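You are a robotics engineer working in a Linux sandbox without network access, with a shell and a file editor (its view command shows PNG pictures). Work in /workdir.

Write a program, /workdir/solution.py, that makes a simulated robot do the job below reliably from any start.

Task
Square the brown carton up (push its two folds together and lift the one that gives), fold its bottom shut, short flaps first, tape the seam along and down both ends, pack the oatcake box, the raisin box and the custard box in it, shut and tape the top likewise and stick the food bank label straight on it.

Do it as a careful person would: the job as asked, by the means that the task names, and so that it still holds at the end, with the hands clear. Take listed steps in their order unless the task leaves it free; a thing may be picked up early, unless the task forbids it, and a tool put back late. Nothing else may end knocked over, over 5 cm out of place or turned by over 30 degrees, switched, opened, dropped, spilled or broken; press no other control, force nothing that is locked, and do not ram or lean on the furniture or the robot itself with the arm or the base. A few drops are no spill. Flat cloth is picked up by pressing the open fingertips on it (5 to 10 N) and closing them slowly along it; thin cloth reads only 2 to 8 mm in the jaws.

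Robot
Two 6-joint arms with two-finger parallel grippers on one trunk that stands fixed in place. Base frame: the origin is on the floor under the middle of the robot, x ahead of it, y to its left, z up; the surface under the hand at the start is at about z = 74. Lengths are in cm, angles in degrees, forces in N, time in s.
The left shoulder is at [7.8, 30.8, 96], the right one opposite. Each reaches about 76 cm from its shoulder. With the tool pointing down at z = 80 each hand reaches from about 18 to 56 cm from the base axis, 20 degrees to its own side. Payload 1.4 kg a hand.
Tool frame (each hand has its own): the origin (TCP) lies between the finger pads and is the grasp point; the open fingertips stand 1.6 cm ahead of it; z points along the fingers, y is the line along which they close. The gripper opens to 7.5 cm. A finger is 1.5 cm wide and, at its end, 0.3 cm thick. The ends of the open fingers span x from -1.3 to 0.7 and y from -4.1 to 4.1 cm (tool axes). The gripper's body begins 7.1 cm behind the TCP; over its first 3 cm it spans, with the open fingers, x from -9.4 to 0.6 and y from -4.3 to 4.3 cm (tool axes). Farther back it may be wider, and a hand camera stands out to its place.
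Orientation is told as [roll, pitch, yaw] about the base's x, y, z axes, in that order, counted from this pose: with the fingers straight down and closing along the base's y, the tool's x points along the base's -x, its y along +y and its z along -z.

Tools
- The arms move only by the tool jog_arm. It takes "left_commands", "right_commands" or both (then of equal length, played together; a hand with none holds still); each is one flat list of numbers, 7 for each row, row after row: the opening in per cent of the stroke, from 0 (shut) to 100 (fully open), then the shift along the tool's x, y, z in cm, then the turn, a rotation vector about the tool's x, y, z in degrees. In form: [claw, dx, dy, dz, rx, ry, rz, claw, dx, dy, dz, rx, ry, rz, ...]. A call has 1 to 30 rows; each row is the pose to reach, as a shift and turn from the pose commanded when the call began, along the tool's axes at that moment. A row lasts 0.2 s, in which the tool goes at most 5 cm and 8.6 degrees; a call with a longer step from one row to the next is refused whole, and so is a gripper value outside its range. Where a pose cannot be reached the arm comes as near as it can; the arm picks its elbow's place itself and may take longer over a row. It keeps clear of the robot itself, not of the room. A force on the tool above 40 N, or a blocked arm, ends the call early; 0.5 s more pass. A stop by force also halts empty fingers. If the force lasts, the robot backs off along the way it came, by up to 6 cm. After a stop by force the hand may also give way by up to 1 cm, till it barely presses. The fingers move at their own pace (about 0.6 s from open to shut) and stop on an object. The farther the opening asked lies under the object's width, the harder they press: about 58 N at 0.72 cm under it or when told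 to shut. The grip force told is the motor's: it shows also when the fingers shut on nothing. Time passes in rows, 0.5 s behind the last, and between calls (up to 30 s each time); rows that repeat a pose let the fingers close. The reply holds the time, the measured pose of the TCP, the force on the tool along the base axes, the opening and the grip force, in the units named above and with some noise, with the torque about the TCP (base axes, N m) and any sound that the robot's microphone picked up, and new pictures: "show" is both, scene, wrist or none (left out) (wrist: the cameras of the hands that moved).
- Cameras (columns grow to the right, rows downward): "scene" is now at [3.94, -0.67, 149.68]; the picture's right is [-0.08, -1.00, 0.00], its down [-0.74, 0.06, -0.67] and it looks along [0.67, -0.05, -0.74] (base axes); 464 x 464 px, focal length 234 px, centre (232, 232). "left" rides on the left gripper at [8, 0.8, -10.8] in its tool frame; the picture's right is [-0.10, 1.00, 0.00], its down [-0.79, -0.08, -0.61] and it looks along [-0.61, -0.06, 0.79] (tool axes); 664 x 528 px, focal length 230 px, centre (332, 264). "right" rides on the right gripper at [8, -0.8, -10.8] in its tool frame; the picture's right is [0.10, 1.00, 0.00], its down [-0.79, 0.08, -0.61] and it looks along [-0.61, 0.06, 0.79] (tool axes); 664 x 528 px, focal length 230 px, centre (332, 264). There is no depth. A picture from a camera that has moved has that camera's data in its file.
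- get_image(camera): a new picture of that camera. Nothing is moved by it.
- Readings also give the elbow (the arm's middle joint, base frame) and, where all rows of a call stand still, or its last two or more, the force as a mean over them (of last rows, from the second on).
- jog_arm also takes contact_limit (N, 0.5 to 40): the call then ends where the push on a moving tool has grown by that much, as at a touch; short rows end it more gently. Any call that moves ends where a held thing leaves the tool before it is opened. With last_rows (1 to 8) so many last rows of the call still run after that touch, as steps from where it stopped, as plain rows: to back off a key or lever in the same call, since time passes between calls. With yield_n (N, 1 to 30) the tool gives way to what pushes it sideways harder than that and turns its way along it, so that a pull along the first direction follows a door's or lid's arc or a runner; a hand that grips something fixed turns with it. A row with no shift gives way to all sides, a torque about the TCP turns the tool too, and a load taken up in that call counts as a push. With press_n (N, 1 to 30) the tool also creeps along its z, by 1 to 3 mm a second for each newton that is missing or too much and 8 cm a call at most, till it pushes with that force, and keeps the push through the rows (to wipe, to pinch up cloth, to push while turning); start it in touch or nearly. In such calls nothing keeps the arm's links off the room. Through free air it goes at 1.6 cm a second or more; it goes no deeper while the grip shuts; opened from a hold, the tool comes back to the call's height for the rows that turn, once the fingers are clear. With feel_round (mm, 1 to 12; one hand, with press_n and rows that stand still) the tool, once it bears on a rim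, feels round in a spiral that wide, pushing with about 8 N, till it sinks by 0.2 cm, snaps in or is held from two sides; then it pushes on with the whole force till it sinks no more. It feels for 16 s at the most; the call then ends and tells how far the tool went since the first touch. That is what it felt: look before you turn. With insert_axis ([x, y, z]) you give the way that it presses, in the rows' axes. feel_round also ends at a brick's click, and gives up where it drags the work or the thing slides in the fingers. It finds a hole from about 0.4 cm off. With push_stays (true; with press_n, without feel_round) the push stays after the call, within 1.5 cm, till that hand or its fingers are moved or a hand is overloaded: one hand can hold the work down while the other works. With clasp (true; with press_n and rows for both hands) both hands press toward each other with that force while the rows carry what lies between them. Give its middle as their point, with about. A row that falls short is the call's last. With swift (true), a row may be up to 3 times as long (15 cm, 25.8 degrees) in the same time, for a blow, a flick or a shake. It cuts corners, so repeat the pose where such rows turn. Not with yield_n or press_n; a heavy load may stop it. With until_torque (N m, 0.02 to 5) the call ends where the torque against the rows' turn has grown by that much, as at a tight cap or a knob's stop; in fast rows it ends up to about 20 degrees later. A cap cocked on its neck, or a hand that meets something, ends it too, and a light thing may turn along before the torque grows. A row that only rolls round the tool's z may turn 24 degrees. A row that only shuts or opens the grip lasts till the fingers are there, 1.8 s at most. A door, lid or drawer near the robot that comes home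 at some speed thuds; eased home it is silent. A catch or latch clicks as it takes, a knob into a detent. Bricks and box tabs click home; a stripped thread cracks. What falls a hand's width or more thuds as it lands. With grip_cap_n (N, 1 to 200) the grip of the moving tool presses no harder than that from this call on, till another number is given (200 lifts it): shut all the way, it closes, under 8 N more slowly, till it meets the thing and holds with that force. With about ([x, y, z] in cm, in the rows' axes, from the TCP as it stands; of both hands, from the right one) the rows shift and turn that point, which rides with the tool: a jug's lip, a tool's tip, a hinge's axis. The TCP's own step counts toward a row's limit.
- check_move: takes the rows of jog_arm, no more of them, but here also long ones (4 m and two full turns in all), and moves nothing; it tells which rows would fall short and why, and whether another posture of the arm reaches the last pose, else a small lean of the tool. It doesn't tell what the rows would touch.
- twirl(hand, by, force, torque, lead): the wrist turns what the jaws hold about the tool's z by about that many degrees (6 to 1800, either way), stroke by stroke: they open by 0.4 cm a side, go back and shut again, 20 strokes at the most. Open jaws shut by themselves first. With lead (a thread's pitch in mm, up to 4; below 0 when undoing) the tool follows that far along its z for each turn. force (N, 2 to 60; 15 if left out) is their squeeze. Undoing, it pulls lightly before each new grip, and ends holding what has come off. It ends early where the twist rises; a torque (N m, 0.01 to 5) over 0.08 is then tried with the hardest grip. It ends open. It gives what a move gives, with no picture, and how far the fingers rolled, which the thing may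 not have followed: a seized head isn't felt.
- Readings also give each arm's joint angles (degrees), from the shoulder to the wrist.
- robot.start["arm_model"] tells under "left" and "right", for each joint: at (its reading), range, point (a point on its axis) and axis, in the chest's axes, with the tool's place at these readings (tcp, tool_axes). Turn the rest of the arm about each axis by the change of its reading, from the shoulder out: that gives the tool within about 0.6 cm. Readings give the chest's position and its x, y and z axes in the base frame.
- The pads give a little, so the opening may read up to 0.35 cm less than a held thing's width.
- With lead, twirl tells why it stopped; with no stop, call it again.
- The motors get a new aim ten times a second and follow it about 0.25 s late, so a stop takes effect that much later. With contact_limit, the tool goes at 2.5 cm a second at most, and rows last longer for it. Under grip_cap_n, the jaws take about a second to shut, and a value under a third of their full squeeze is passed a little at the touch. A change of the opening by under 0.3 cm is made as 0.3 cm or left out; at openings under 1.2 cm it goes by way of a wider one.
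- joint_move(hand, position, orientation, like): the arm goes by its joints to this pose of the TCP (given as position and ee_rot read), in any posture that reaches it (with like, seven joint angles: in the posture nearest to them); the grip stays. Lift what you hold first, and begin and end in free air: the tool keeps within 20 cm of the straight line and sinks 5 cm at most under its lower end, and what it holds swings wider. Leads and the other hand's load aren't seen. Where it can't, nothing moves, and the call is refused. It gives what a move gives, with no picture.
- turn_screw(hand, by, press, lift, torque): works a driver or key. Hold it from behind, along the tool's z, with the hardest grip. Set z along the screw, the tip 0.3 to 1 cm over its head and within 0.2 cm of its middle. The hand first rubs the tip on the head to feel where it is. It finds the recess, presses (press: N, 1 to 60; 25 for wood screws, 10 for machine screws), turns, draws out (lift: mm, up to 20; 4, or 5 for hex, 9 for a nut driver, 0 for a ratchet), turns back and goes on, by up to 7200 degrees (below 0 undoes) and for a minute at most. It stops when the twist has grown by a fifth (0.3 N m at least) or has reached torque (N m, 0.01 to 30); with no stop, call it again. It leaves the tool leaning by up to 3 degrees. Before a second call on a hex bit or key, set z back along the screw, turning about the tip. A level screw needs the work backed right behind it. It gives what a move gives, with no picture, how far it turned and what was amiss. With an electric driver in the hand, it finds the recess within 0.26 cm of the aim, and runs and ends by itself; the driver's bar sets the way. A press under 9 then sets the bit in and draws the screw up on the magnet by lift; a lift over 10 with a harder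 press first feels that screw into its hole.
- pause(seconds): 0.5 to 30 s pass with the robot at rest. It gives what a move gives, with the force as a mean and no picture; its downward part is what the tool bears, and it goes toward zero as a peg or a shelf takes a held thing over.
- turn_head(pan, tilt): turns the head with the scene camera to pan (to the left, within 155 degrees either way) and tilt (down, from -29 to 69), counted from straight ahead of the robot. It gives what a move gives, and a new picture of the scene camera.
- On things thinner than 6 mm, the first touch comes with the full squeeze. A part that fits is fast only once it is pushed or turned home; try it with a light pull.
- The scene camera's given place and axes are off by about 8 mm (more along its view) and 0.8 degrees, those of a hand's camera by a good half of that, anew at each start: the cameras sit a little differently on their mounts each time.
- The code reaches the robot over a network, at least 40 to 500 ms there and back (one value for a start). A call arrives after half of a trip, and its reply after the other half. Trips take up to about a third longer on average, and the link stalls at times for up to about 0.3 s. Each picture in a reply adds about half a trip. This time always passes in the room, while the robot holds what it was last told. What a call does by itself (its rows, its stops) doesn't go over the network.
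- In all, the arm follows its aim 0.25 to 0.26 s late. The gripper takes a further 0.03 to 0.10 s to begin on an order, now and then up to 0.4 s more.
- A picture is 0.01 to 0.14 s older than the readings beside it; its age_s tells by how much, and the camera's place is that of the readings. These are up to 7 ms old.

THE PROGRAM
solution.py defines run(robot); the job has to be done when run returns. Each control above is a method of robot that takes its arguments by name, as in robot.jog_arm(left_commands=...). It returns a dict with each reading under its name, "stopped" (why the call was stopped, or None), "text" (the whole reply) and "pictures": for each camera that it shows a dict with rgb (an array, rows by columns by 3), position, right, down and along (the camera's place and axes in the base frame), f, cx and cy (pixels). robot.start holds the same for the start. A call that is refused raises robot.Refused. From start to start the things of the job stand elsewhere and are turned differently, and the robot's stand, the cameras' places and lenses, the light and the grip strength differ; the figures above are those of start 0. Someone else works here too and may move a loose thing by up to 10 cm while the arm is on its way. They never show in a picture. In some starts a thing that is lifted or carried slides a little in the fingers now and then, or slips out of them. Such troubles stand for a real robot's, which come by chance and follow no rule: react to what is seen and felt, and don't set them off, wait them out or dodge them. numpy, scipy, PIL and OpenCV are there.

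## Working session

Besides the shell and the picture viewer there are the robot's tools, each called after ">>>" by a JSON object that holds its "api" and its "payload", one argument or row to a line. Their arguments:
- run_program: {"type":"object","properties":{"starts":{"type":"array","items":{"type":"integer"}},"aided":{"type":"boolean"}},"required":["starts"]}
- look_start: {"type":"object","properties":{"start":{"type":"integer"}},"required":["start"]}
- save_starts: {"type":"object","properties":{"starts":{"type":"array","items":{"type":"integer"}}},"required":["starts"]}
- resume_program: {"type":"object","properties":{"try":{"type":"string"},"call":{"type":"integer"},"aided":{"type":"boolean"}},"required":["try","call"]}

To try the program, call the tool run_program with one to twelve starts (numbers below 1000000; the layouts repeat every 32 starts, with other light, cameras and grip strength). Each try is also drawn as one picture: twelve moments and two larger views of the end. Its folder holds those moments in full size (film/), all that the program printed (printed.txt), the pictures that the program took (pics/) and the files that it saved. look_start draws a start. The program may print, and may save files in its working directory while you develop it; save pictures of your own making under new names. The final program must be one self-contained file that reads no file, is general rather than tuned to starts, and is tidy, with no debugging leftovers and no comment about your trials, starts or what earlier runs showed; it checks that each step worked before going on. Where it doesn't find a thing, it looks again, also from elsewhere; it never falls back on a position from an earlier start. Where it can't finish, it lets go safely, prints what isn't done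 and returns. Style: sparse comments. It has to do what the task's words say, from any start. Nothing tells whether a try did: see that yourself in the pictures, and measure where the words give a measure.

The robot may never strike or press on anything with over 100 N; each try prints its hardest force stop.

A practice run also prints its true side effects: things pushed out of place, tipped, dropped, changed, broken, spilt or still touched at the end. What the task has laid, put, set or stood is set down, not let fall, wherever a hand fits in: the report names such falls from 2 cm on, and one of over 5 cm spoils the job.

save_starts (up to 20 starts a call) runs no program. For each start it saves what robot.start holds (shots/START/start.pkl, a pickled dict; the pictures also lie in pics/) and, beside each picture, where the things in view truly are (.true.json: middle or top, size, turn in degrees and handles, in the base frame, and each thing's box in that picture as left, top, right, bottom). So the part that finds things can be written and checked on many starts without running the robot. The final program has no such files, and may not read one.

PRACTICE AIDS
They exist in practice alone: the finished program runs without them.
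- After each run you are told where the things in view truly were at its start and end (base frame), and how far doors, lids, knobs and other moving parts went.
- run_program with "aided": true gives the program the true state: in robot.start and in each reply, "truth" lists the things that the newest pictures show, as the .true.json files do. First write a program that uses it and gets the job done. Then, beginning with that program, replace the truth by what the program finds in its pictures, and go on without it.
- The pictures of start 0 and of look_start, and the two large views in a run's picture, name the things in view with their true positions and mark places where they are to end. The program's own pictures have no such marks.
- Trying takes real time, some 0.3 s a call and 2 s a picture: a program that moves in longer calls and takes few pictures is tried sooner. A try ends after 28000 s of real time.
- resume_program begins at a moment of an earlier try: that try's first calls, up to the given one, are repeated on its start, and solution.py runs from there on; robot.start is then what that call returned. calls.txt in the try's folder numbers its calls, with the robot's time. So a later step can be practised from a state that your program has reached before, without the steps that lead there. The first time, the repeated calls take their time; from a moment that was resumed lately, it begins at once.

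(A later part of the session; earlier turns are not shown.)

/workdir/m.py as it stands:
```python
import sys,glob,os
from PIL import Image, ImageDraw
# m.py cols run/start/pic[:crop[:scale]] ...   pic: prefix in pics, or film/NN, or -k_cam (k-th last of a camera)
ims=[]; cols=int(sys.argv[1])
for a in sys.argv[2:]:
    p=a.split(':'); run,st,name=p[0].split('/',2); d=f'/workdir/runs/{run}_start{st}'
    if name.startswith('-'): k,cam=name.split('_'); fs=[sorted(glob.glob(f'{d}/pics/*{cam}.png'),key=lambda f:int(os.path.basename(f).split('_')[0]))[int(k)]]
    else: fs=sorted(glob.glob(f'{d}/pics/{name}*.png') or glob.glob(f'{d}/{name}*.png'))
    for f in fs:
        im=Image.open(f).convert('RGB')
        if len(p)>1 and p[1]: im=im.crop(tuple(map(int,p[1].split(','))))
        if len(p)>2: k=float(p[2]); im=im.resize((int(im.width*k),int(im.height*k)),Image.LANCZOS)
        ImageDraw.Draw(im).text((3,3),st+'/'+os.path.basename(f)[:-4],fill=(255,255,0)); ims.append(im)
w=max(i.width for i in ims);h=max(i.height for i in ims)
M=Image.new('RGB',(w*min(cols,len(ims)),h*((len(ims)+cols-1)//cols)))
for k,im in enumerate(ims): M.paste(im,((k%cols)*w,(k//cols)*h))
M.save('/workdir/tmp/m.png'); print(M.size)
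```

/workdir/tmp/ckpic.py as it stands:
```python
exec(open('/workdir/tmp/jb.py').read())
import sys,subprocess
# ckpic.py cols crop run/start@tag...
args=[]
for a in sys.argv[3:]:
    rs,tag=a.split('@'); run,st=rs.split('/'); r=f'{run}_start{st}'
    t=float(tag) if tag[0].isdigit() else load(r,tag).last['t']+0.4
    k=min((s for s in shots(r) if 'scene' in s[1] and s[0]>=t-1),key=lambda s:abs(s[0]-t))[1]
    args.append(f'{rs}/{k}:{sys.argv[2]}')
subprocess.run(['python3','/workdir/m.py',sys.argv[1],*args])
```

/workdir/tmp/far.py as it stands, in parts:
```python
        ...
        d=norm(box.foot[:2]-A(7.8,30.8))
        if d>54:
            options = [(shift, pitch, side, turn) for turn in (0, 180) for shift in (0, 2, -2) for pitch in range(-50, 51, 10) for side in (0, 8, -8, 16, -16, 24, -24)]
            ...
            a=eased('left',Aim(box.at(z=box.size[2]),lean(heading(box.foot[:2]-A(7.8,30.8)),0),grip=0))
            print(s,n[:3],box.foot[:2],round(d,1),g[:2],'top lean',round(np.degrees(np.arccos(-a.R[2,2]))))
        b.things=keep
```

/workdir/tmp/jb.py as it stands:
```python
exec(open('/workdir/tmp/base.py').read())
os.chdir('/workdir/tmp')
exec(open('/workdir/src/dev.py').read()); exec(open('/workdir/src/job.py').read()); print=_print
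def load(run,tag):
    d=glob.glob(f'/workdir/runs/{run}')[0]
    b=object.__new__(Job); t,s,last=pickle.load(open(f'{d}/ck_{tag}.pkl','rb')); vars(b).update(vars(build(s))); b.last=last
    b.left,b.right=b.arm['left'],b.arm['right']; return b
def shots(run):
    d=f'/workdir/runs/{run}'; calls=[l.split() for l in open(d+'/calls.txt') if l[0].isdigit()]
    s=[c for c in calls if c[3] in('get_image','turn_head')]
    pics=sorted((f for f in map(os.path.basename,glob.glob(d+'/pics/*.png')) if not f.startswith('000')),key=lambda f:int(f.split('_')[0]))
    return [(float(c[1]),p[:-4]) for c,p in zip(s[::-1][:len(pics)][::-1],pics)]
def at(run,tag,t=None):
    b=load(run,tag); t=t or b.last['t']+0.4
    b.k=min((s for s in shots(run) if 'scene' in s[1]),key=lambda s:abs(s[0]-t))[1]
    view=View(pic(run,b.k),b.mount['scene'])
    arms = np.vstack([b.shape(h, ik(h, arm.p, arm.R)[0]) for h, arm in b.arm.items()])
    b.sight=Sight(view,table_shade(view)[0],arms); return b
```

```bash
cd /workdir; sed -i 's/if d>54:/if 1:/; s/^            print(s,n/            if not g or g[0][2]: print(s,n/' tmp/far.py; python3 tmp/far.py; grep -vE "survey|align|roll t|heard" runs/144_start31/full.txt | awk '/== pack1/{p=1} /== long2/{p=0} p' | grep -vE "^\[cr" | cut -c1-165 | head -60
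```

```text
10 cus [62.6 16.8] 56.6 [(0, -30, -8, 0), (0, -30, 0, 0)] top lean 27
21 cus [58.7 22.5] 51.6 [(0, 0, -8, 180), (0, 0, 8, 0)] top lean 15
23 cus [54.3  5.9] 52.7 [(0, 0, -8, 180), (0, 0, 8, 0)] top lean 15
30 cus [68.5 13.4] 63.1 [(2, 10, 24, 180), (2, 20, 24, 180)] top lean 39
31 rai [58.4 13.8] 53.4 [(0, 0, 8, 180), (0, 10, 8, 180)] top lean 18
== pack1 764.9
[carton t770] [40.8 -1.8] -2.20 h18.1 a-2 fit0.99 
[unmoved t774] rai[36.7, 32.9, 75.8] y88 t0 [0.3 0.3] 2.00 Le[-0.1 -0.  0.1] rbf=92
[box t779] rai[36.6, 32.9, 75.8] y88 t0 5.42 Le[-0.1 0.2 -0. ] rbf=92
[unmoved t789] carton [0.2 0. ] 0.70 1.00 Le[0. 0. 0.1] lw=87 rbf=92
[pack t792] rai[41.4, 1.3, 87.9] y-96 t15 Le[0.2 -0.  0.2] lw=87 rbf=92
[pack t793] rai[41.6, 1.0, 82.2] y-96 t15 Le[0.1 -0.3 0.2] lw=87 rbf=92
[pack t795] rai[44.4, -1.1, 82.0] y-93 t16 Le[-0.1 0.  0.2] lw=87 rbf=92
[pack t796] rai[45.0, -1.3, 78.7] y-93 t16 Le[-0.2 0.2 -1. ] lw=87 rbf=92
[pack t797] rai[45.0, -2.6, 77.3] y-95 t9 Le[-0.1 -0. -0.6] lw=87 rbf=91
[pack t798] rai[45.2, -2.8, 77.0] y-97 t9 Le[0. -0.1 0.4] lw=87
[pack t804] rai[45.4, -2.7, 76.5] y-96 t0 Le[0. -0.1 0. ] lw=87
== pack2 804.0
[carton t809] [42.1 -2. ] -3.80 h18.1 a-4 fit0.99 
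[unmoved t814] cus[55.8, 32.1, 76.1] y-95 t0 [0.6 -0. ] 2.40 Le[0.1 -0.2 0.3] 
[box t822] cus[55.8, 32.1, 76.1] y-95 t0 5.55 Le[-0.2 0. -0.4] 
[unmoved t831] carton [0. 0.] 0.40 0.99 Le[0. 0. -0.] lw=87
[pack t833] cus[41.7, -4.2, 91.8] y174 t5 Le[0.2 -0.1 0. ] lw=87
[pack t835] cus[41.4, -3.8, 87.7] y174 t3 Le[0.1 0.1 0. ] lw=87
[pack t836] cus[41.3, -4.0, 83.3] y174 t5 Le[-0.1 -0.1 -0. ] lw=87
[pack t837] cus[41.4, -4.2, 80.9] y174 t4 Le[-0. -0.4 0.3] lw=87
[pack t842] cus[41.5, -4.2, 80.8] y174 t3 Le[-0.1 -0. -0.4] lw=87
== pack3 841.9
[carton t847] [42.1 -2. ] -3.70 h18.1 a-4 fit0.99 
[carton t847] [42.1 -2. ] -4.10 h18.1 a-4 fit0.99 
[unmoved t853] carton [0.1 0. ] 0.40 0.99 Le[0.1 -0.1 0.1] Re[0.1 0.1 0.1] lw=87
[short t882] Le[-0.1 0.1 -0.6] Re[-0.  0.1 -0.1] ltf=57 lw=88 rtf=98
[carton t887] [42.2 -1.9] -4.50 h18.1 a-4 fit0.99 
== short2 887.1
[carton t887] [42.2 -1.9] -4.50 h18.1 a-4 fit0.99 
[flaps t887] -5 0 
[carton t887] [42.2 -1.9] -4.50 h18.1 a-4 fit0.99 
[unmoved t895] carton [0.1 0. ] -0.40 0.99 Le[-0.2 0. -0.2] Re[0.3 0.1 0.2] ltf=57 lw=88 rtf=98
  ! t902 stopped in row 7 (right hand): the force on the tool passed its limit at 40 N (the readings are from after the stop); the commanded pose is now the measured
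fold_long: an arm was stopped
[carton t912] [42.4 -1.9] -4.90 h18.1 a-5 fit0.99 
[flaps t912] 0 0 
[carton t912] [42.4 -1.9] -4.90 h18.1 a-5 fit0.99 
[unmoved t918] carton [0.1 -0.1] 0.00 0.99 Le[0.1 0.1 -0.1] Re[0.1 0.2 0.1] ltf=57 lw=88 rtf=98
[anchor t925] Le[-0.3 0.1 -0.4] Re[-0.1 -0.3 0.1] ltf=97 lw=88 rtf=98
[short t980] Le[0.1 0.1 -0.2] Re[-0.1 -0. -0.2] btf=53 ftf=53 ltf=89 lw=87 rtf=98
[carton t985] [42.4 -2. ] -5.60 h15.1 a-6 fit0.99 
[flaps t985] 45 53 
```

```bash
cd /workdir; grep -vE "survey|align|roll t|heard" runs/144_start31/full.txt | awk '/== upright/{p=1} /== pack1/{p=0} p' | cut -c1-165 ; awk '$2>890 && $2<906' runs/144_start31/calls.txt; ls runs/144_start31/film; grep -h -A1 "anchor" runs/144_start*/full.txt | grep anchor | cut -c1-100; grep -vE "survey|align|roll t|heard" runs/144_start54/full.txt | grep -E "flaps|anchor|fold_long|short t|==" | cut -c1-120 | tail -32
```

```text
== upright 725.2
[carton t725] [40.6 -1.7] -1.90 h18.1 a-2 fit1.00 
[unmoved t730] oat[46.2, 31.4, 76.0] y-92 t0 [0.2 0.1] 4.40 Le[0.2 -0.1 0.2] lbf=98 lw=87 rbf=97
[box t738] oat[46.5, 31.4, 76.0] y-92 t0 5.65 Le[-0. -0.1 0.1] lbf=98 lw=87 rbf=97
[unmoved t750] carton [0.2 0. ] 0.70 0.99 Le[-0.1 -0.1 -0.2] lbf=98 lw=87 rbf=97
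[pack t753] oat[41.1, 0.2, 87.2] y85 t15 Le[0.2 -0.  0.3] lbf=98 lw=87 rbf=97
[pack t754] oat[41.1, 0.3, 81.0] y85 t15 Le[-0.1 -0.1 -0.1] lbf=98 lw=87 rbf=97
[pack t756] oat[38.6, -2.1, 81.2] y84 t15 Le[0.1 -0.1 0.1] lbf=98 lw=87 rbf=97
[pack t757] oat[37.4, -2.3, 79.4] y84 t18 Le[0.1 0. 0.1] lbf=98 lw=87 rbf=97
[pack t758] oat[37.4, -3.0, 77.7] y86 t13 Le[-0.  0.3 -0.3] lw=87 rbf=96
[pack t759] oat[37.4, -3.0, 77.5] y87 t13 Le[-0.2 0.4 0.6] lw=87 rbf=93
  ! t760 the left forearm leant on something, up to 5 N
  ! t765 the left forearm leant on something, up to 4 N
[pack t765] oat[37.6, -3.2, 76.9] y86 t1 Le[-0.1 0. -0.4] lw=87 rbf=92
508 894.7 s jog_arm
509 894.8 s get_image
510 895.8 s jog_arm
511 896.6 s jog_arm
512 897.5 s jog_arm
513 898.3 s jog_arm
514 899.4 s jog_arm
515 901.5 s jog_arm
516 903.7 s jog_arm
00_0s.png
01_314s.png
02_535s.png
03_750s.png
04_889s.png
05_985s.png
06_1088s.png
07_1149s.png
08_1238s.png
09_1313s.png
10_1358s.png
11_1364s.png
[anchor t788] Le[0. -0.4 0.2] Re[-0.1 -0.6 -0.5] ltf=97 lw=88 rtf=93
[anchor t1069] Le[-0.3 -0.3 -0. ] Re[-0.6 -0.8 0.1] ltf=97 lw=88 rtf=97
[anchor t772] Le[-0.1 0.3 -0.4] Re[-0.3 -0.4 0.2] ltf=97 lw=88 rtf=96
[anchor t925] Le[-0.3 0.1 -0.4] Re[-0.1 -0.3 0.1] ltf=97 lw=88 rtf=98
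[anchor t845] Le[-0.3 0.2 -0.1] Re[-0.6 -0.7 -0.6] ltf=97 lw=89 rtf=97
[anchor t848] Le[0.1 0.1 -0. ] Re[-0.5 -0.6 -0.3] ltf=97 lw=88 rtf=96
[anchor t977] Le[0.2 -0.3 0.2] Re[-0.4 -0.6 -0.3] ltf=97 rtf=94
[anchor t869] Le[0.1 -0.1 -0. ] Re[-0.3 -0.8 -0.6] ltf=97 lw=88 rtf=96
[anchor t784] Le[-0.  0.1 0.1] Re[0.1 -0.7 -0.8] bbf=88 ltf=97 lw=89 rtf=95
[anchor t924] Le[0.2 -0.4 0.4] Re[-0.2 -0.5 -0. ] ltf=97 lw=88 rbf=92 rtf=93
[anchor t1038] Le[0.2 -0.1 0.1] Re[-0.3 -0.6 -0.1] ltf=97 lw=88 rbf=92 rtf=93
[anchor t1170] Le[0.2 -0.2 0.2] Re[-0.5 -0.5 -0.1] ftf=3 ltf=97 lw=88 rbf=92 rtf=92
[anchor t1284] Le[0.1 -0.1 0. ] Re[-0.2 -1.2 0.8] ftf=14 lw=88 rbf=92 rtf=92
[anchor t862] Le[0. -0.3 0.2] Re[-0.4 -0.4 0.3] ltf=97 lw=89 rtf=95
[anchor t934] Le[0.1 -0.2 0.4] Re[-1.5 -1.1 0.7] btf=48 ftf=54 ltf=88 lw=89 rtf=95
[short t393] Le[-0.  0.1 -0.1] Re[-0. -0.1 -0.5] bbf=53 fbf=52 ftf=2 lbf=93 lw=88 rbf=95
[flaps t398] 45 53 
== long1 398.0
== tape1 516.2
== tape2 681.0
== topple 705.2
== upright 735.3
== pack1 773.0
== pack2 831.2
== pack3 867.5
[short t904] Le[-0.5 0.3 -0.4] Re[-0.  0. -0.3] ltf=57 lw=88 rbf=92 rtf=93
== short2 909.0
[flaps t909] 0 0 
[anchor t924] Le[0.2 -0.4 0.4] Re[-0.2 -0.5 -0. ] ltf=97 lw=88 rbf=92 rtf=93
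[short t976] Le[-0.1 0.2 -0.1] Re[-0.1 -0.1 -0.4] ftf=2 ltf=76 lw=88 rtf=93
[flaps t981] 0 0 
[anchor t1038] Le[0.2 -0.1 0.1] Re[-0.3 -0.6 -0.1] ltf=97 lw=88 rbf=92 rtf=93
[short t1087] Le[-0.  0.2 -0.1] Re[-0.2 -0.2 -0.5] ftf=5 ltf=82 lw=88 rtf=92
[flaps t1092] 5 0 
[anchor t1170] Le[0.2 -0.2 0.2] Re[-0.5 -0.5 -0.1] ftf=3 ltf=97 lw=88 rbf=92 rtf=92
[short t1222] Le[-0.1 0.1 -0.3] Re[-0.5 -0.2 -0.6] btf=52 ftf=14 ltf=86 lw=88 rbf=92 rtf=92
[flaps t1227] 10 53 
[anchor t1284] Le[0.1 -0.1 0. ] Re[-0.2 -1.2 0.8] ftf=14 lw=88 rbf=92 rtf=92
[short t1330] Le[-0.1 0.2 -0.3] Re[-0.2 -0.1 -0.3] btf=53 ftf=53 ltf=89 lw=88 rbf=92 rtf=92
fold_long: a long flap still stands
[flaps t1339] 45 53 
== long2 1339.2
== tape3 1436.8
== tape4 1600.9
== label 1665.9
== smooth 1716.0
== stow 1737.2
```

```bash
cd /workdir; sed -n '/== pack2/,/short t976/p' runs/144_start54/full.txt | grep -vE "survey|crs" | cut -c1-165 | head -48; grep -B6 "fold_long: a flap does not" runs/144_start54/full.txt | cut -c1-165; python3 tmp/ckpic.py 3 170,130,310,260:3.2 144/54@909 144/54@916 144/31@895
```

```text
== pack2 831.2
[carton t836] [38.9 -1.2] 4.10 h18.1 a4 fit0.99 
[unmoved t840] cus[27.0, 42.5, 76.1] y88 t0 [-0.2 -0.1] 0.50 Le[-0. -0.2 0.1] rbf=92
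[box t847] cus[26.8, 42.5, 76.1] y88 t0 5.52 Le[-0. -0.1 -0. ] rbf=92
[unmoved t857] carton [0.2 0. ] 1.10 0.98 Le[0.  0.1 -0. ] lw=88 rbf=92
[pack t859] cus[37.8, -5.2, 91.6] y2 t6 Le[-0.1 0. -0. ] lw=88 rbf=92
[pack t860] cus[37.7, -5.1, 87.6] y2 t1 Le[-0.2 -0.1 0.3] lw=88 rbf=92
[pack t862] cus[37.7, -5.1, 82.8] y2 t1 Le[-0.1 -0.1 -0. ] lw=88 rbf=92
[pack t863] cus[37.7, -5.2, 80.8] y3 t2 Le[-0.1 -0.2 0.7] lw=88 rbf=92
[pack t868] cus[37.7, -5.1, 80.8] y3 t3 Le[0.1 0.1 -0.3] lw=88 rbf=92
== pack3 867.5
[carton t872] [39. -1.2] 4.90 h18.1 a5 fit0.99 
[carton t872] [39. -1.2] 4.90 h18.1 a5 fit0.99 
[unmoved t878] carton [0.1 -0.2] -1.80 0.99 Le[-0.2 0.1 0.1] Re[-0.2 0.1 0.2] lw=88 rbf=92
[short t904] Le[-0.5 0.3 -0.4] Re[-0.  0. -0.3] ltf=57 lw=88 rbf=92 rtf=93
[carton t909] [39. -1.1] 4.90 h18.1 a5 fit0.99 
== short2 909.0
[carton t909] [39. -1.1] 5.20 h18.1 a5 fit0.99 
[flaps t909] 0 0 
[carton t909] [39. -1.1] 4.90 h18.1 a5 fit0.99 
[unmoved t917] carton [-0.2 0. ] -1.10 0.99 Le[-0.4 0.2 -0.4] Re[0.2 0. 0.3] ltf=57 lw=88 rtf=93
[anchor t924] Le[0.2 -0.4 0.4] Re[-0.2 -0.5 -0. ] ltf=97 lw=88 rbf=92 rtf=93
[crease t925] 12 -0.76 5.50 0 [0.] bro[31.7, -2.0, 79.2] y94 t90 Le[1. -0.1 0.8] Re[-0.1 -0.2 0. ] ftf=8 ltf=97 lw=88 rbf=92 rtf=93
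[crease t926] 18 -0.27 5.50 0 [1.5] bro[31.7, -2.0, 79.2] y94 t90 Le[0.4 0.1 0.3] Re[-0.1 -0.3 0. ] ftf=9 ltf=97 lw=88 rbf=92 rtf=93
[crease t927] 24 -0.04 5.50 0 [2.1] bro[31.7, -2.0, 79.2] y94 t90 Le[-0.3 0.5 -0.7] Re[-0.1 -0.3 0. ] ftf=11 ltf=97 lw=88 rbf=92 rtf=93
[crease t928] 30 0.02 5.50 0 [1.] bro[31.9, -1.7, 79.2] y93 t90 Le[-0.6 0.6 -0.8] Re[-0. -0.2 0. ] ftf=12 ltf=97 lw=88 rtf=93
[crease t929] 36 0.20 5.50 0 [-0.3] bro[32.1, -1.5, 79.2] y92 t90 Le[-0.9 0.4 -0.9] Re[0.1 -0.2 0. ] ftf=12 ltf=97 lw=88 rtf=93
[crease t930] 43 0.43 5.90 0 [-1.8] bro[32.3, -1.3, 79.2] y91 t90 Le[-1.2 -0. -0.6] Re[0.2 -0.2 0. ] ftf=14 ltf=97 lw=88 rbf=92 rtf=93
[crease t931] 50 0.52 6.70 0 [-3.1] bro[32.5, -1.1, 79.2] y90 t90 Le[-1.5 -0.2 -0.6] Re[0.3 -0.1 0. ] ftf=15 ltf=97 lw=88 rbf=92 rtf=93
[crease t932] 50 0.36 7.60 0 [-2.9] bro[32.5, -1.1, 79.2] y90 t90 Le[-1.5 -0.2 -0.8] Re[0.3 -0.1 0. ] ftf=16 ltf=97 lw=88 rbf=92 rtf=93
[crease t933] 58 -0.13 8.20 0 [-2.9] bro[33.0, -1.0, 79.2] y89 t90 Le[-2.2 -0.1 -1.6] Re[0.6 -0.1 0. ] ftf=13 ltf=97 lw=88 rtf=93
[crease t937] 66 -1.06 5.50 0 [0.] bro[35.1, -1.5, 79.2] y91 t90 Le[-1.3 1. -1.7] Re[-0.1 -0. -0.4] ftf=4 ltf=86 lw=88 rbf=92 rtf=93
[crease t938] 74 -1.04 5.50 0 [-1.1] bro[35.5, -1.7, 79.2] y92 t90 Le[-1.3 0.8 -1.4] Re[-0.1 -0. -0.4] ftf=4 ltf=86 lw=88 rbf=92 rtf=93
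[crease t939] 82 -0.50 3.60 0 [-1.2] bro[36.1, -1.9, 79.2] y92 t90 Le[-1.  0.5 -0.6] Re[-0.1 -0. -0.4] ftf=6 ltf=86 lw=88 rbf=92 rtf=93
[crease t940] 90 0.04 2.70 0 [-0.6] bro[36.4, -1.9, 79.2] y92 t90 Le[-0.9 0.3 0. ] Re[-0.1 -0. -0.4] ftf=8 ltf=86 lw=88 rbf=92 rtf=93
[crease t954] 12 -3.33 5.50 0 [0.] bro[36.5, -1.9, 79.2] y92 t90 Le[-0.7 0.6 -1.7] Re[-3.2 -0.1 -1.2] ftf=5 ltf=84 lw=88 rbf=92 rtf=93
[crease t955] 18 -1.43 2.00 0 [-0.8] bro[36.5, -1.9, 79.2] y92 t90 Le[-1.2 0.8 -1.8] Re[-1.4 0.2 -0.4] ftf=5 ltf=84 lw=88 rbf=92 rtf=93
[crease t956] 24 -1.40 2.00 0 [-0.6] bro[36.5, -1.9, 79.2] y92 t90 Le[-1.2 0.8 -1.8] Re[-1.3 0.2 -0.5] ftf=5 ltf=84 lw=88 rbf=92 rtf=93
[crease t957] 30 -1.51 2.00 0 [-0.5] bro[36.5, -1.9, 79.2] y92 t90 Le[-1.3 0.7 -1.8] Re[-1.4 0.1 -0.7] ftf=5 ltf=84 lw=88 rbf=92 rtf=93
[crease t958] 36 -1.39 2.00 0 [-0.4] bro[36.5, -1.9, 79.2] y92 t90 Le[-1.3 0.7 -1.8] Re[-1.2 -0.1 -0.7] ftf=5 ltf=84 lw=88 rbf=92 rtf=93
[crease t958] 43 -1.45 2.00 0 [-0.1] bro[36.5, -1.9, 79.2] y92 t90 Le[-1.3 0.8 -1.8] Re[-1.2 -0.2 -0.9] ftf=5 ltf=84 lw=88 rbf=92 rtf=93
[crease t959] 50 -1.56 2.00 0 [0.] bro[36.5, -1.9, 79.2] y92 t90 Le[-1.3 0.8 -1.8] Re[-1.2 -0.2 -1. ] ftf=5 ltf=84 lw=88 rbf=92 rtf=93
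[crease t960] 58 -1.63 2.00 0 [0.3] bro[36.5, -1.9, 79.2] y92 t90 Le[-1.4 0.8 -1.9] Re[-1.2 -0.4 -1.1] ftf=5 ltf=83 lw=88 rbf=92 rtf=93
[crease t961] 66 -1.29 2.00 0 [0.6] bro[36.5, -1.9, 79.2] y92 t90 Le[-1.6 0.9 -1.9] Re[-0.9 -0.4 -1. ] ftf=5 ltf=83 lw=88 rbf=92 rtf=93
[crease t962] 74 -1.02 2.00 0 [0.9] bro[36.5, -1.9, 79.2] y92 t90 Le[-1.6 0.9 -1.9] Re[-0.8 -0.3 -0.8] ftf=5 ltf=88 lw=88 rtf=93
[crease t963] 82 -0.50 2.00 0 [1.1] bro[36.5, -1.9, 79.2] y92 t90 Le[-1.6 0.8 -1.9] Re[-0.6 -0.3 -0.4] ftf=5 lw=88 rtf=93
[crease t964] 90 -0.45 2.00 0 [1.3] bro[36.5, -1.9, 79.2] y92 t90 Le[-1.6 0.8 -1.9] Re[-0.3 -0.2 -0.5] ftf=5 ltf=96 lw=88 rtf=93
[short t976] Le[-0.1 0.2 -0.1] Re[-0.1 -0.1 -0.4] ftf=2 ltf=76 lw=88 rtf=93
[crease t316] 30 0.22 5.50 -0.60 [0.] bro[30.8, 2.0, 86.6] y-96 t90 Le[-0.3 0.3 -0.6] Re[0.3 -0.1 -0. ] btf=2 fbf=11 lbf=93 lw=87 rbf=96
[crease t317] 36 0.33 5.90 0.10 [-1.1] bro[31.3, 2.1, 86.6] y-97 t90 Le[-0.5 -0. -0.5] Re[0.6 -0.1 -0. ] btf=4 fbf=13 lbf=93 lw=87 rbf=96
[crease t318] 43 0.10 6.50 1.20 [-2.1] bro[31.9, 2.2, 86.6] y-98 t90 Le[-0.9 0.1 -1. ] Re[0.7 -0.2 -0. ] btf=7 fbf=15 lbf=93 lw=87 rbf=96
[crease t319] 50 -0.04 6.70 2.60 [-3.3] bro[32.3, 2.3, 86.6] y-98 t90 Le[-1.3 0.1 -1.1] Re[0.7 -0.2 -0.1] btf=9 fbf=17 lbf=93 lw=87 rbf=96
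[crease t320] 58 -0.78 6.60 4.10 [-2.9] bro[32.8, 2.5, 86.6] y-99 t90 Le[-2.1 0.4 -2.2] Re[0.6 -0.2 -0.1] btf=10 fbf=11 lbf=93 lw=87 rbf=96
[crease t321] 66 -1.70 5.50 5.00 [-2.4] bro[33.0, 2.6, 86.6] y-100 t90 Le[-2.6 1.1 -3. ] Re[0.6 -0.2 -0.1] btf=10 fbf=4 lbf=93 lw=88 rbf=96
fold_long: a flap does not follow the finger
(1344, 416)
```

View /workdir/tmp/m.png

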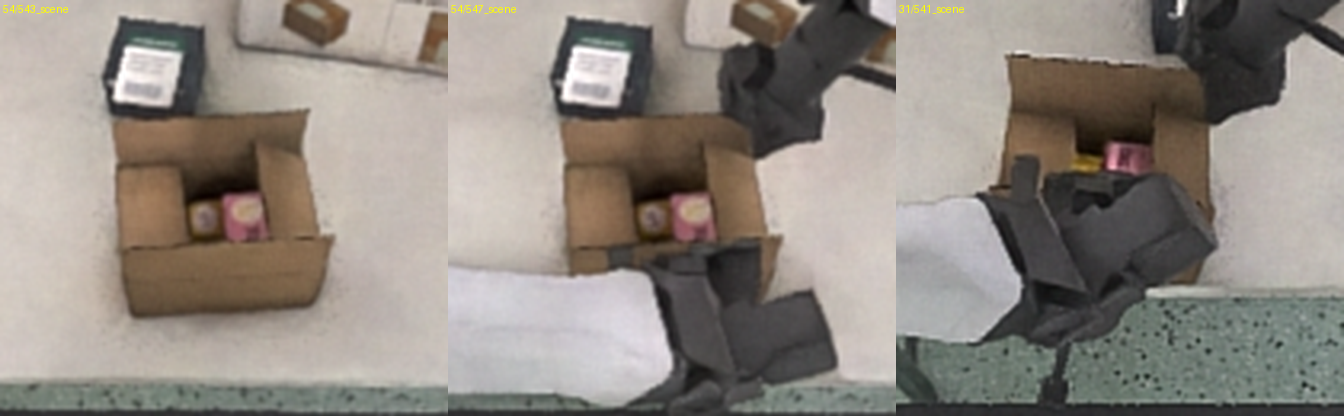

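```bash
cd /workdir && wc src/*.py && cat src/poses.py
```

```text
   242   1429  11216 src/bot.py
    61    624   4490 src/dev.py
   472   3408  24985 src/eyes.py
    67    627   4527 src/fake.py
   983   6076  52969 src/job.py
   173    957   6016 src/kin.py
    12     80    667 src/main.py
   213   1671  10119 src/poses.py
     7     18    155 src/x1.py
     1      5     18 src/x2.py
  2231  14895 115162 total


# ---------------------------------------------------------------- the things, and the hands' poses on them

TABLE = 74.0
LONG, WIDE, WALL, FLAP = 11.2, 7.7, 10.1, 7.5
FLAT, TUBE, LYING = A(25.2, 37.4, 1.3), A(25.2, 22.8, 15.8), A(17.9, 22.8, 15.8)
UPTURNED, UPRIGHT = 17.7, 10.6
LONG_STEPS = 12, 18, 24, 30, 36, 43, 50, 58, 66, 74, 82, 90
BOXES = {'oatcake box': A(13, 5.6, 4), 'raisin box': A(10, 5.4, 3.6), 'custard box': A(11, 5.5, 4.2)}
LABEL, FEEDER = A(11.4, 7.6, 7.5), A(11.8, 12, 7.5)
HOLDS = {'oatcake box': (-1, -10), 'raisin box': (0, -10), 'custard box': (-2.2, 0)}
GUN_GRIP = frame(A(cos(60), 0, -sin(60)), A(1, 0, 1))
HEAD = {'pan': 0, 'tilt': 69}
LOOKOUT = {hand: Aim((30, 36 * s, 106), lean(-35 * s, 22), TCP, grip=100) for hand, s in SIDE.items()}
HANDLE, HUB, ROLLER = A(2.3, 0, -0.8), A(12.8, 2.7, 0), A(23.4, -3.4, 0)
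GUN_BALLS = np.array([[-4, 0, 0, 2.2], [0, 0, 0, 2.2], [4, 0, 0, 2.2], [*HUB, 5.6], [18, -1, 0, 3.5], [*ROLLER, 2]])


class Gun(Block):
    """The tape gun lying on its side, told by the middle of its handle."""

    def __init__(self, foot, yaw, size=(0, 0, 0)):
        super().__init__(foot, yaw, size)

    def rim(self):
        return np.array([[*self.at(x, y, 2.9), r] for x, y, _, r in GUN_BALLS])

    def gap(self, s):
        return apart(self.rim(), s)


class Tumbled(Gun):
    """The tape gun in any way that it can come to rest, told by its roll; a lie is its roll and pitch."""
    LIES = (0, 0), (180, 0), (90, 7), (90, -129), (90, 158)

    def __init__(self, foot, yaw, lie):
        super().__init__(foot, yaw)
        self.lie, self.axes = lie, self.W @ rotv(X * lie[0]) @ rotv(Z * lie[1])
        self.hub = self.foot + Z * (5.6 * abs(sin(lie[0])) + 2.9 * abs(cos(lie[0])))

    def at(self, x=0, y=0, z=0):
        return self.hub + self.axes @ (A(x, y, z - 2.9) - HUB)

    def faces(self, eye):
        return (eye - self.hub) @ self.axes[:, 2] > 0


def eased(hand, aim):
    """The aim with the tool leant outward just as far as the arm needs."""
    axis = unit(np.cross(aim.p - A(6, 30 * SIDE[hand], 0), Z))
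    leant = (aim.but(R=rotv(axis * tilt) @ aim.R) for tilt in range(0, 46, 3))
    return next((a for a in leant if a.joints(hand)[1] > 3), aim)


def box_aim(box, grasp, up=0, grip=None):
    """grasp: how far the jaws sit from the middle, and their pitch, side lean and turn on the box."""
    shift, pitch, side, turn = grasp
    W = box.W @ rotv(Z * turn)
    R = W @ rpy(side, pitch, 0)
    tcp = W @ A(shift, -side / 60, box.size[2] - 0.4 - abs(side) / 40)
    return Aim(box.at(z=up), R, -R.T @ tcp, grip=grip)


def pack_grasps(name):
    return [(*HOLDS[name], 0, turn) for turn in (0, 180)]


def pack_way(carton, size, count):
    """The jaws' way down between the standing flaps, for the first, second or third box."""
    z = size[2] + 0.3
    if count == 2:
        return [eased('left', Aim(carton.at(-3.2, -3.3, z + up), carton.W @ DOWN, TCP)) for up in (20, 15, 11, 6.5, 3.7)]
    x, tilt = ((-3.3, 11), (3.6, -13))[count]
    way = [(0, 1.5, 25, 0), (0, 1.5, 15, 0), (0, 1.5, 9.2, 0), (0.8, -1.1, 9.2, 0), (1, -1.2, 7.2, 2), (1, -2.2, z + 1.8, 10), (1, -2.3, z + 0.4, 10)]
    return [eased('left', Aim(carton.at(x * k, y, h), carton.W @ rotv(Y * tilt * k) @ lean(-90, pitch), TCP)) for k, y, h, pitch in way]


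def off_body(hand, aims, margin):
    """The first of the aims that keeps so far from the robot's base plate, or else the last."""
    def gap(aim):
        q = aim.joints(hand)[0]
        return off_plate(balls(hand, q + give(hand, q, aim.p, aim.f), (aim.grip or 0) * 0.075))

    return next((aim for aim in aims if gap(aim) > margin), aims[-1])


def drag_aim(flat, hand, z, f=(0, 0, 0)):
    R = lean(-40, 25) if hand == 'left' else lean(15, 15)
    aim = eased(hand, Aim(flat.at(-2, 14 * SIDE[hand], z), R, f=(0, 0, -6), grip=0))
    return off_body(hand, [aim.but(R=rotv(Y * tilt) @ aim.R) for tilt in range(0, 21, 2)], 2.5).but(f=f)


def pin_aims(flat):
    """The left fingertip on the lower layer's near edge: as it feels its way, and as it holds, leant clear of the rising walls."""
    def aim(x, f, pitch, side=28, roll=100):
        R = rotv(-Y * pitch) @ rotv(-X * side) @ lean(0, 0, -roll)
        return Aim(flat.at(x - 12.6, 6.3), flat.W @ R, f=flat.W @ A(*f), grip=0)

    holds = [aim(1, (3, 0, -19), *way) for way in ((31,), (29,), (28, 30, 95), (28, 32, 90))]
    return off_body('left', [aim(-1.6, (0, 0, -11), pitch) for pitch in range(26, 8, -2)], 0.9), off_body('left', holds, 0.8)


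def raise_aim(flat, floor, angle, out=0, f=0):
    """The right hand's lower finger under the fold that gives, with its wall raised to an angle."""
    up, r = np.interp(angle, [0, 20, 60, 90], [0, 0.8, 1.6, 0]), np.interp(angle, [60, 90], [15, 13.4])
    inward = A(0, sin(angle), cos(angle))
    p = A(np.interp(angle, [45, 100], [-9, 1.5]), -3.75 - r * cos(angle), floor + r * sin(angle))
    p -= inward * (0.35 + out) if angle > 60 else Y * out
    forward = np.interp(flat.at(-10, -18.7)[0], [28, 38], [-8, 22])
    R = rotv(X * np.interp(angle, [0, 30, 80, 140], [48, 45, 25, 20])) @ lean(0, np.interp(angle, [30, 100], [forward, 2]))
    return Aim(flat.at(*p), flat.W @ R, TIP - A(0, 3.8, up), flat.W @ (Y if angle < 90 else inward) * f, 100)


def upend_aim(lying, angle, pitch=None, depth=2.5, up=0.5, grip=0):
    """The right jaws round the upper near flap, with the carton tipped over its far edge by an angle."""
    length = lying.size[0]
    R = rotv(Y * (pitch or np.clip(angle, 27, 84))) @ frame(A(cos(30), sin(30), 0), A(sin(30), -cos(30), 0))
    return Aim(lying.at(length / 2, 0, up) + lying.W @ rotv(Y * angle) @ A(depth - length, -1.5, 15.4), lying.W @ R, TCP, grip=grip)


def corner(carton, skew, far, left):
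    """The foot of one corner of the standing carton, with its end walls so many degrees out of square."""
    return carton.at(far * WIDE * cos(skew), left * LONG + far * WIDE * sin(skew))


def flap_axes(carton, hand, long, angle):
    """A folding flap's outward normal, and the way from its crease to its edge."""
    out = carton.W @ (-X if long else Y) * SIDE[hand]
    return np.array([out * cos(angle) + Z * sin(angle), Z * cos(angle) - out * sin(angle)])


def flap_aim(carton, hinge, hand, long, angle, out=0, push=0, down=0):
    s, axes = SIDE[hand], flap_axes(carton, hand, long, angle)
    if long:
        way = np.interp(carton.foot[0] + carton.yaw * 0.3 + hinge * 0.4, [47, 53], [91, 73])
        out += (s < 0) * 2.3 * cos(way) * max(1 - angle / 45, 0)
        p = carton.at(-s * WIDE, 2 * s - 1 - (hinge == UPRIGHT), hinge) + A(0.5 + out, np.interp(angle, [30, 90], [6, 5.75 + s / 4])) @ axes
        tilt = np.interp(carton.foot[0], [36, 39], [54, 60]) if hinge == UPTURNED else np.interp(angle, [30, 58, 90], [54, 50, 34])
        R, at = lean(0, tilt) if s > 0 else lean(way, 57), TIP
    else:
        p = carton.at(0, s * LONG, hinge - 0.4) + A(0.3 + out, 5.9) @ axes
        R, at = lean(-s * 90, np.interp(angle, [0, 45, 90, 135, 152], [18, 22, 30, 28, 18])), TIP - X * np.interp(angle, [20, 60], [0.7, 0])
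    return Aim(p, carton.W @ R, at, -push * axes[0] - Z * down, 100 * (s > 0 or not long))


def hold_aim(carton, hinge, z, f=0, brace=0):
    return Aim(carton.at(0, 8.3, hinge + z), carton.W @ lean(-90, 34), f=carton.W @ A(0, -brace, -f), grip=100)


def swivel_aim(gun, turn, up=0, grip=None):
    return eased('right', Aim(gun.at(2, 0, 2.9 + up), gun.W @ lean(turn, 0), TCP, grip=grip))


def fallen_aim(gun, turn):
    """The jaws from above, over the roll of a gun on its edge or the handle of one on its side."""
    return eased('right', Aim(gun.hub + Z * 3.8 if gun.lie[0] == 90 else gun.at(2.2, 0, 2.3), gun.W @ lean(turn, 0), TCP, grip=100))


def gun_aim(gun, up=0, grip=100):
    return Aim(gun.at(*HANDLE) + Z * (2.9 + up), gun.W @ GUN_GRIP, TCP, grip=grip)


def roller_aim(carton, hinge, roller, y, z, fy=0, fz=0):
    R = np.column_stack([-Z, -Y, -X]) @ GUN_GRIP
    return Aim(carton.at(0, y, hinge + z), carton.W @ R, roller, carton.W @ A(0, fy, fz), 0)


def inspect_aim(carton, hinge):
    return eased('right', Aim(carton.at(0, -LONG - 11, hinge + 3), carton.W @ lean(90, 55), TCP, grip=100))


def clasp_aim(centre, way, reach, hand, tilt, out=0, f=0, lead=0):
    """A shut fingertip on the wall whose normal heads `way` (the left hand's), or on the one opposite."""
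    outward = SIDE[hand] * A(cos(way), sin(way), 0)
    p = centre + outward * (reach + 0.4 + out) + np.cross(Z, outward) * lead
    return eased(hand, Aim(p, lean(-SIDE[hand] * 74, tilt), f=-outward * f, grip=0))


def shove_aim(carton, hand, way, out=0):
    """A shut fingertip by the end of the near wall (way 1) or the far one (way -1)."""
    s, finger = SIDE[hand], 2.4 if carton.size[2] > 12 else 1.3
    return eased(hand, Aim(carton.at(-way * (WIDE + finger + out), s * 8.3, 7.5), carton.W @ lean(-s * (90 - 6 * way), 52), grip=0))


def topple_aim(carton, edge, hand, angle, out=0, f=0):
    """A shut fingertip on an end wall, turning along as the carton tips over its far edge by an angle."""
    s, k, pitch = SIDE[hand], np.interp(angle, [0, 40], [0, 1]), np.interp(angle, [0, 60, 70, 90], [-42, 16, 16, 6])
    W = rotv(Z * carton.yaw * (1 - k))
    p = carton.at(WIDE) * (1 - k) + edge * k + W @ rotv(Y * angle) @ A(-12.3, s * (LONG + 0.4 + out), 12)
    return Aim(p, W @ rotv(Y * pitch) @ rotv(-X * 42 * s) @ DOWN, f=-W @ Y * s * f, grip=0)


def label_aim(label, hand, depth, up, grip, tilt):
    return Aim(label.at(depth - 5.7, 0, 7.5 + up), label.W @ lean(0, tilt, 90 * SIDE[hand]), grip=grip)


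def stick_aim(place, hand, tilt, back, up, grip=0):
    s = SIDE[hand]
    return Aim(place.at(0, s * (3.8 + back), up), place.W @ lean(-90 * s, tilt, 90 * s), grip=grip)


def rub_aim(place, hand, x, y, up, f=0):
    s = SIDE[hand]
    return Aim(place.at(x, s * y, up), place.W @ lean(-90 * s, 40), f=-Z * f, grip=0)


def spacing(a, b):
    return min(a.gap(b.rim()), b.gap(a.rim()))


def blend(a, b, t, period=180):
    return type(a)(a.foot + (b.foot - a.foot) * t, a.yaw + wrap(b.yaw - a.yaw, period) * t, a.size)
```

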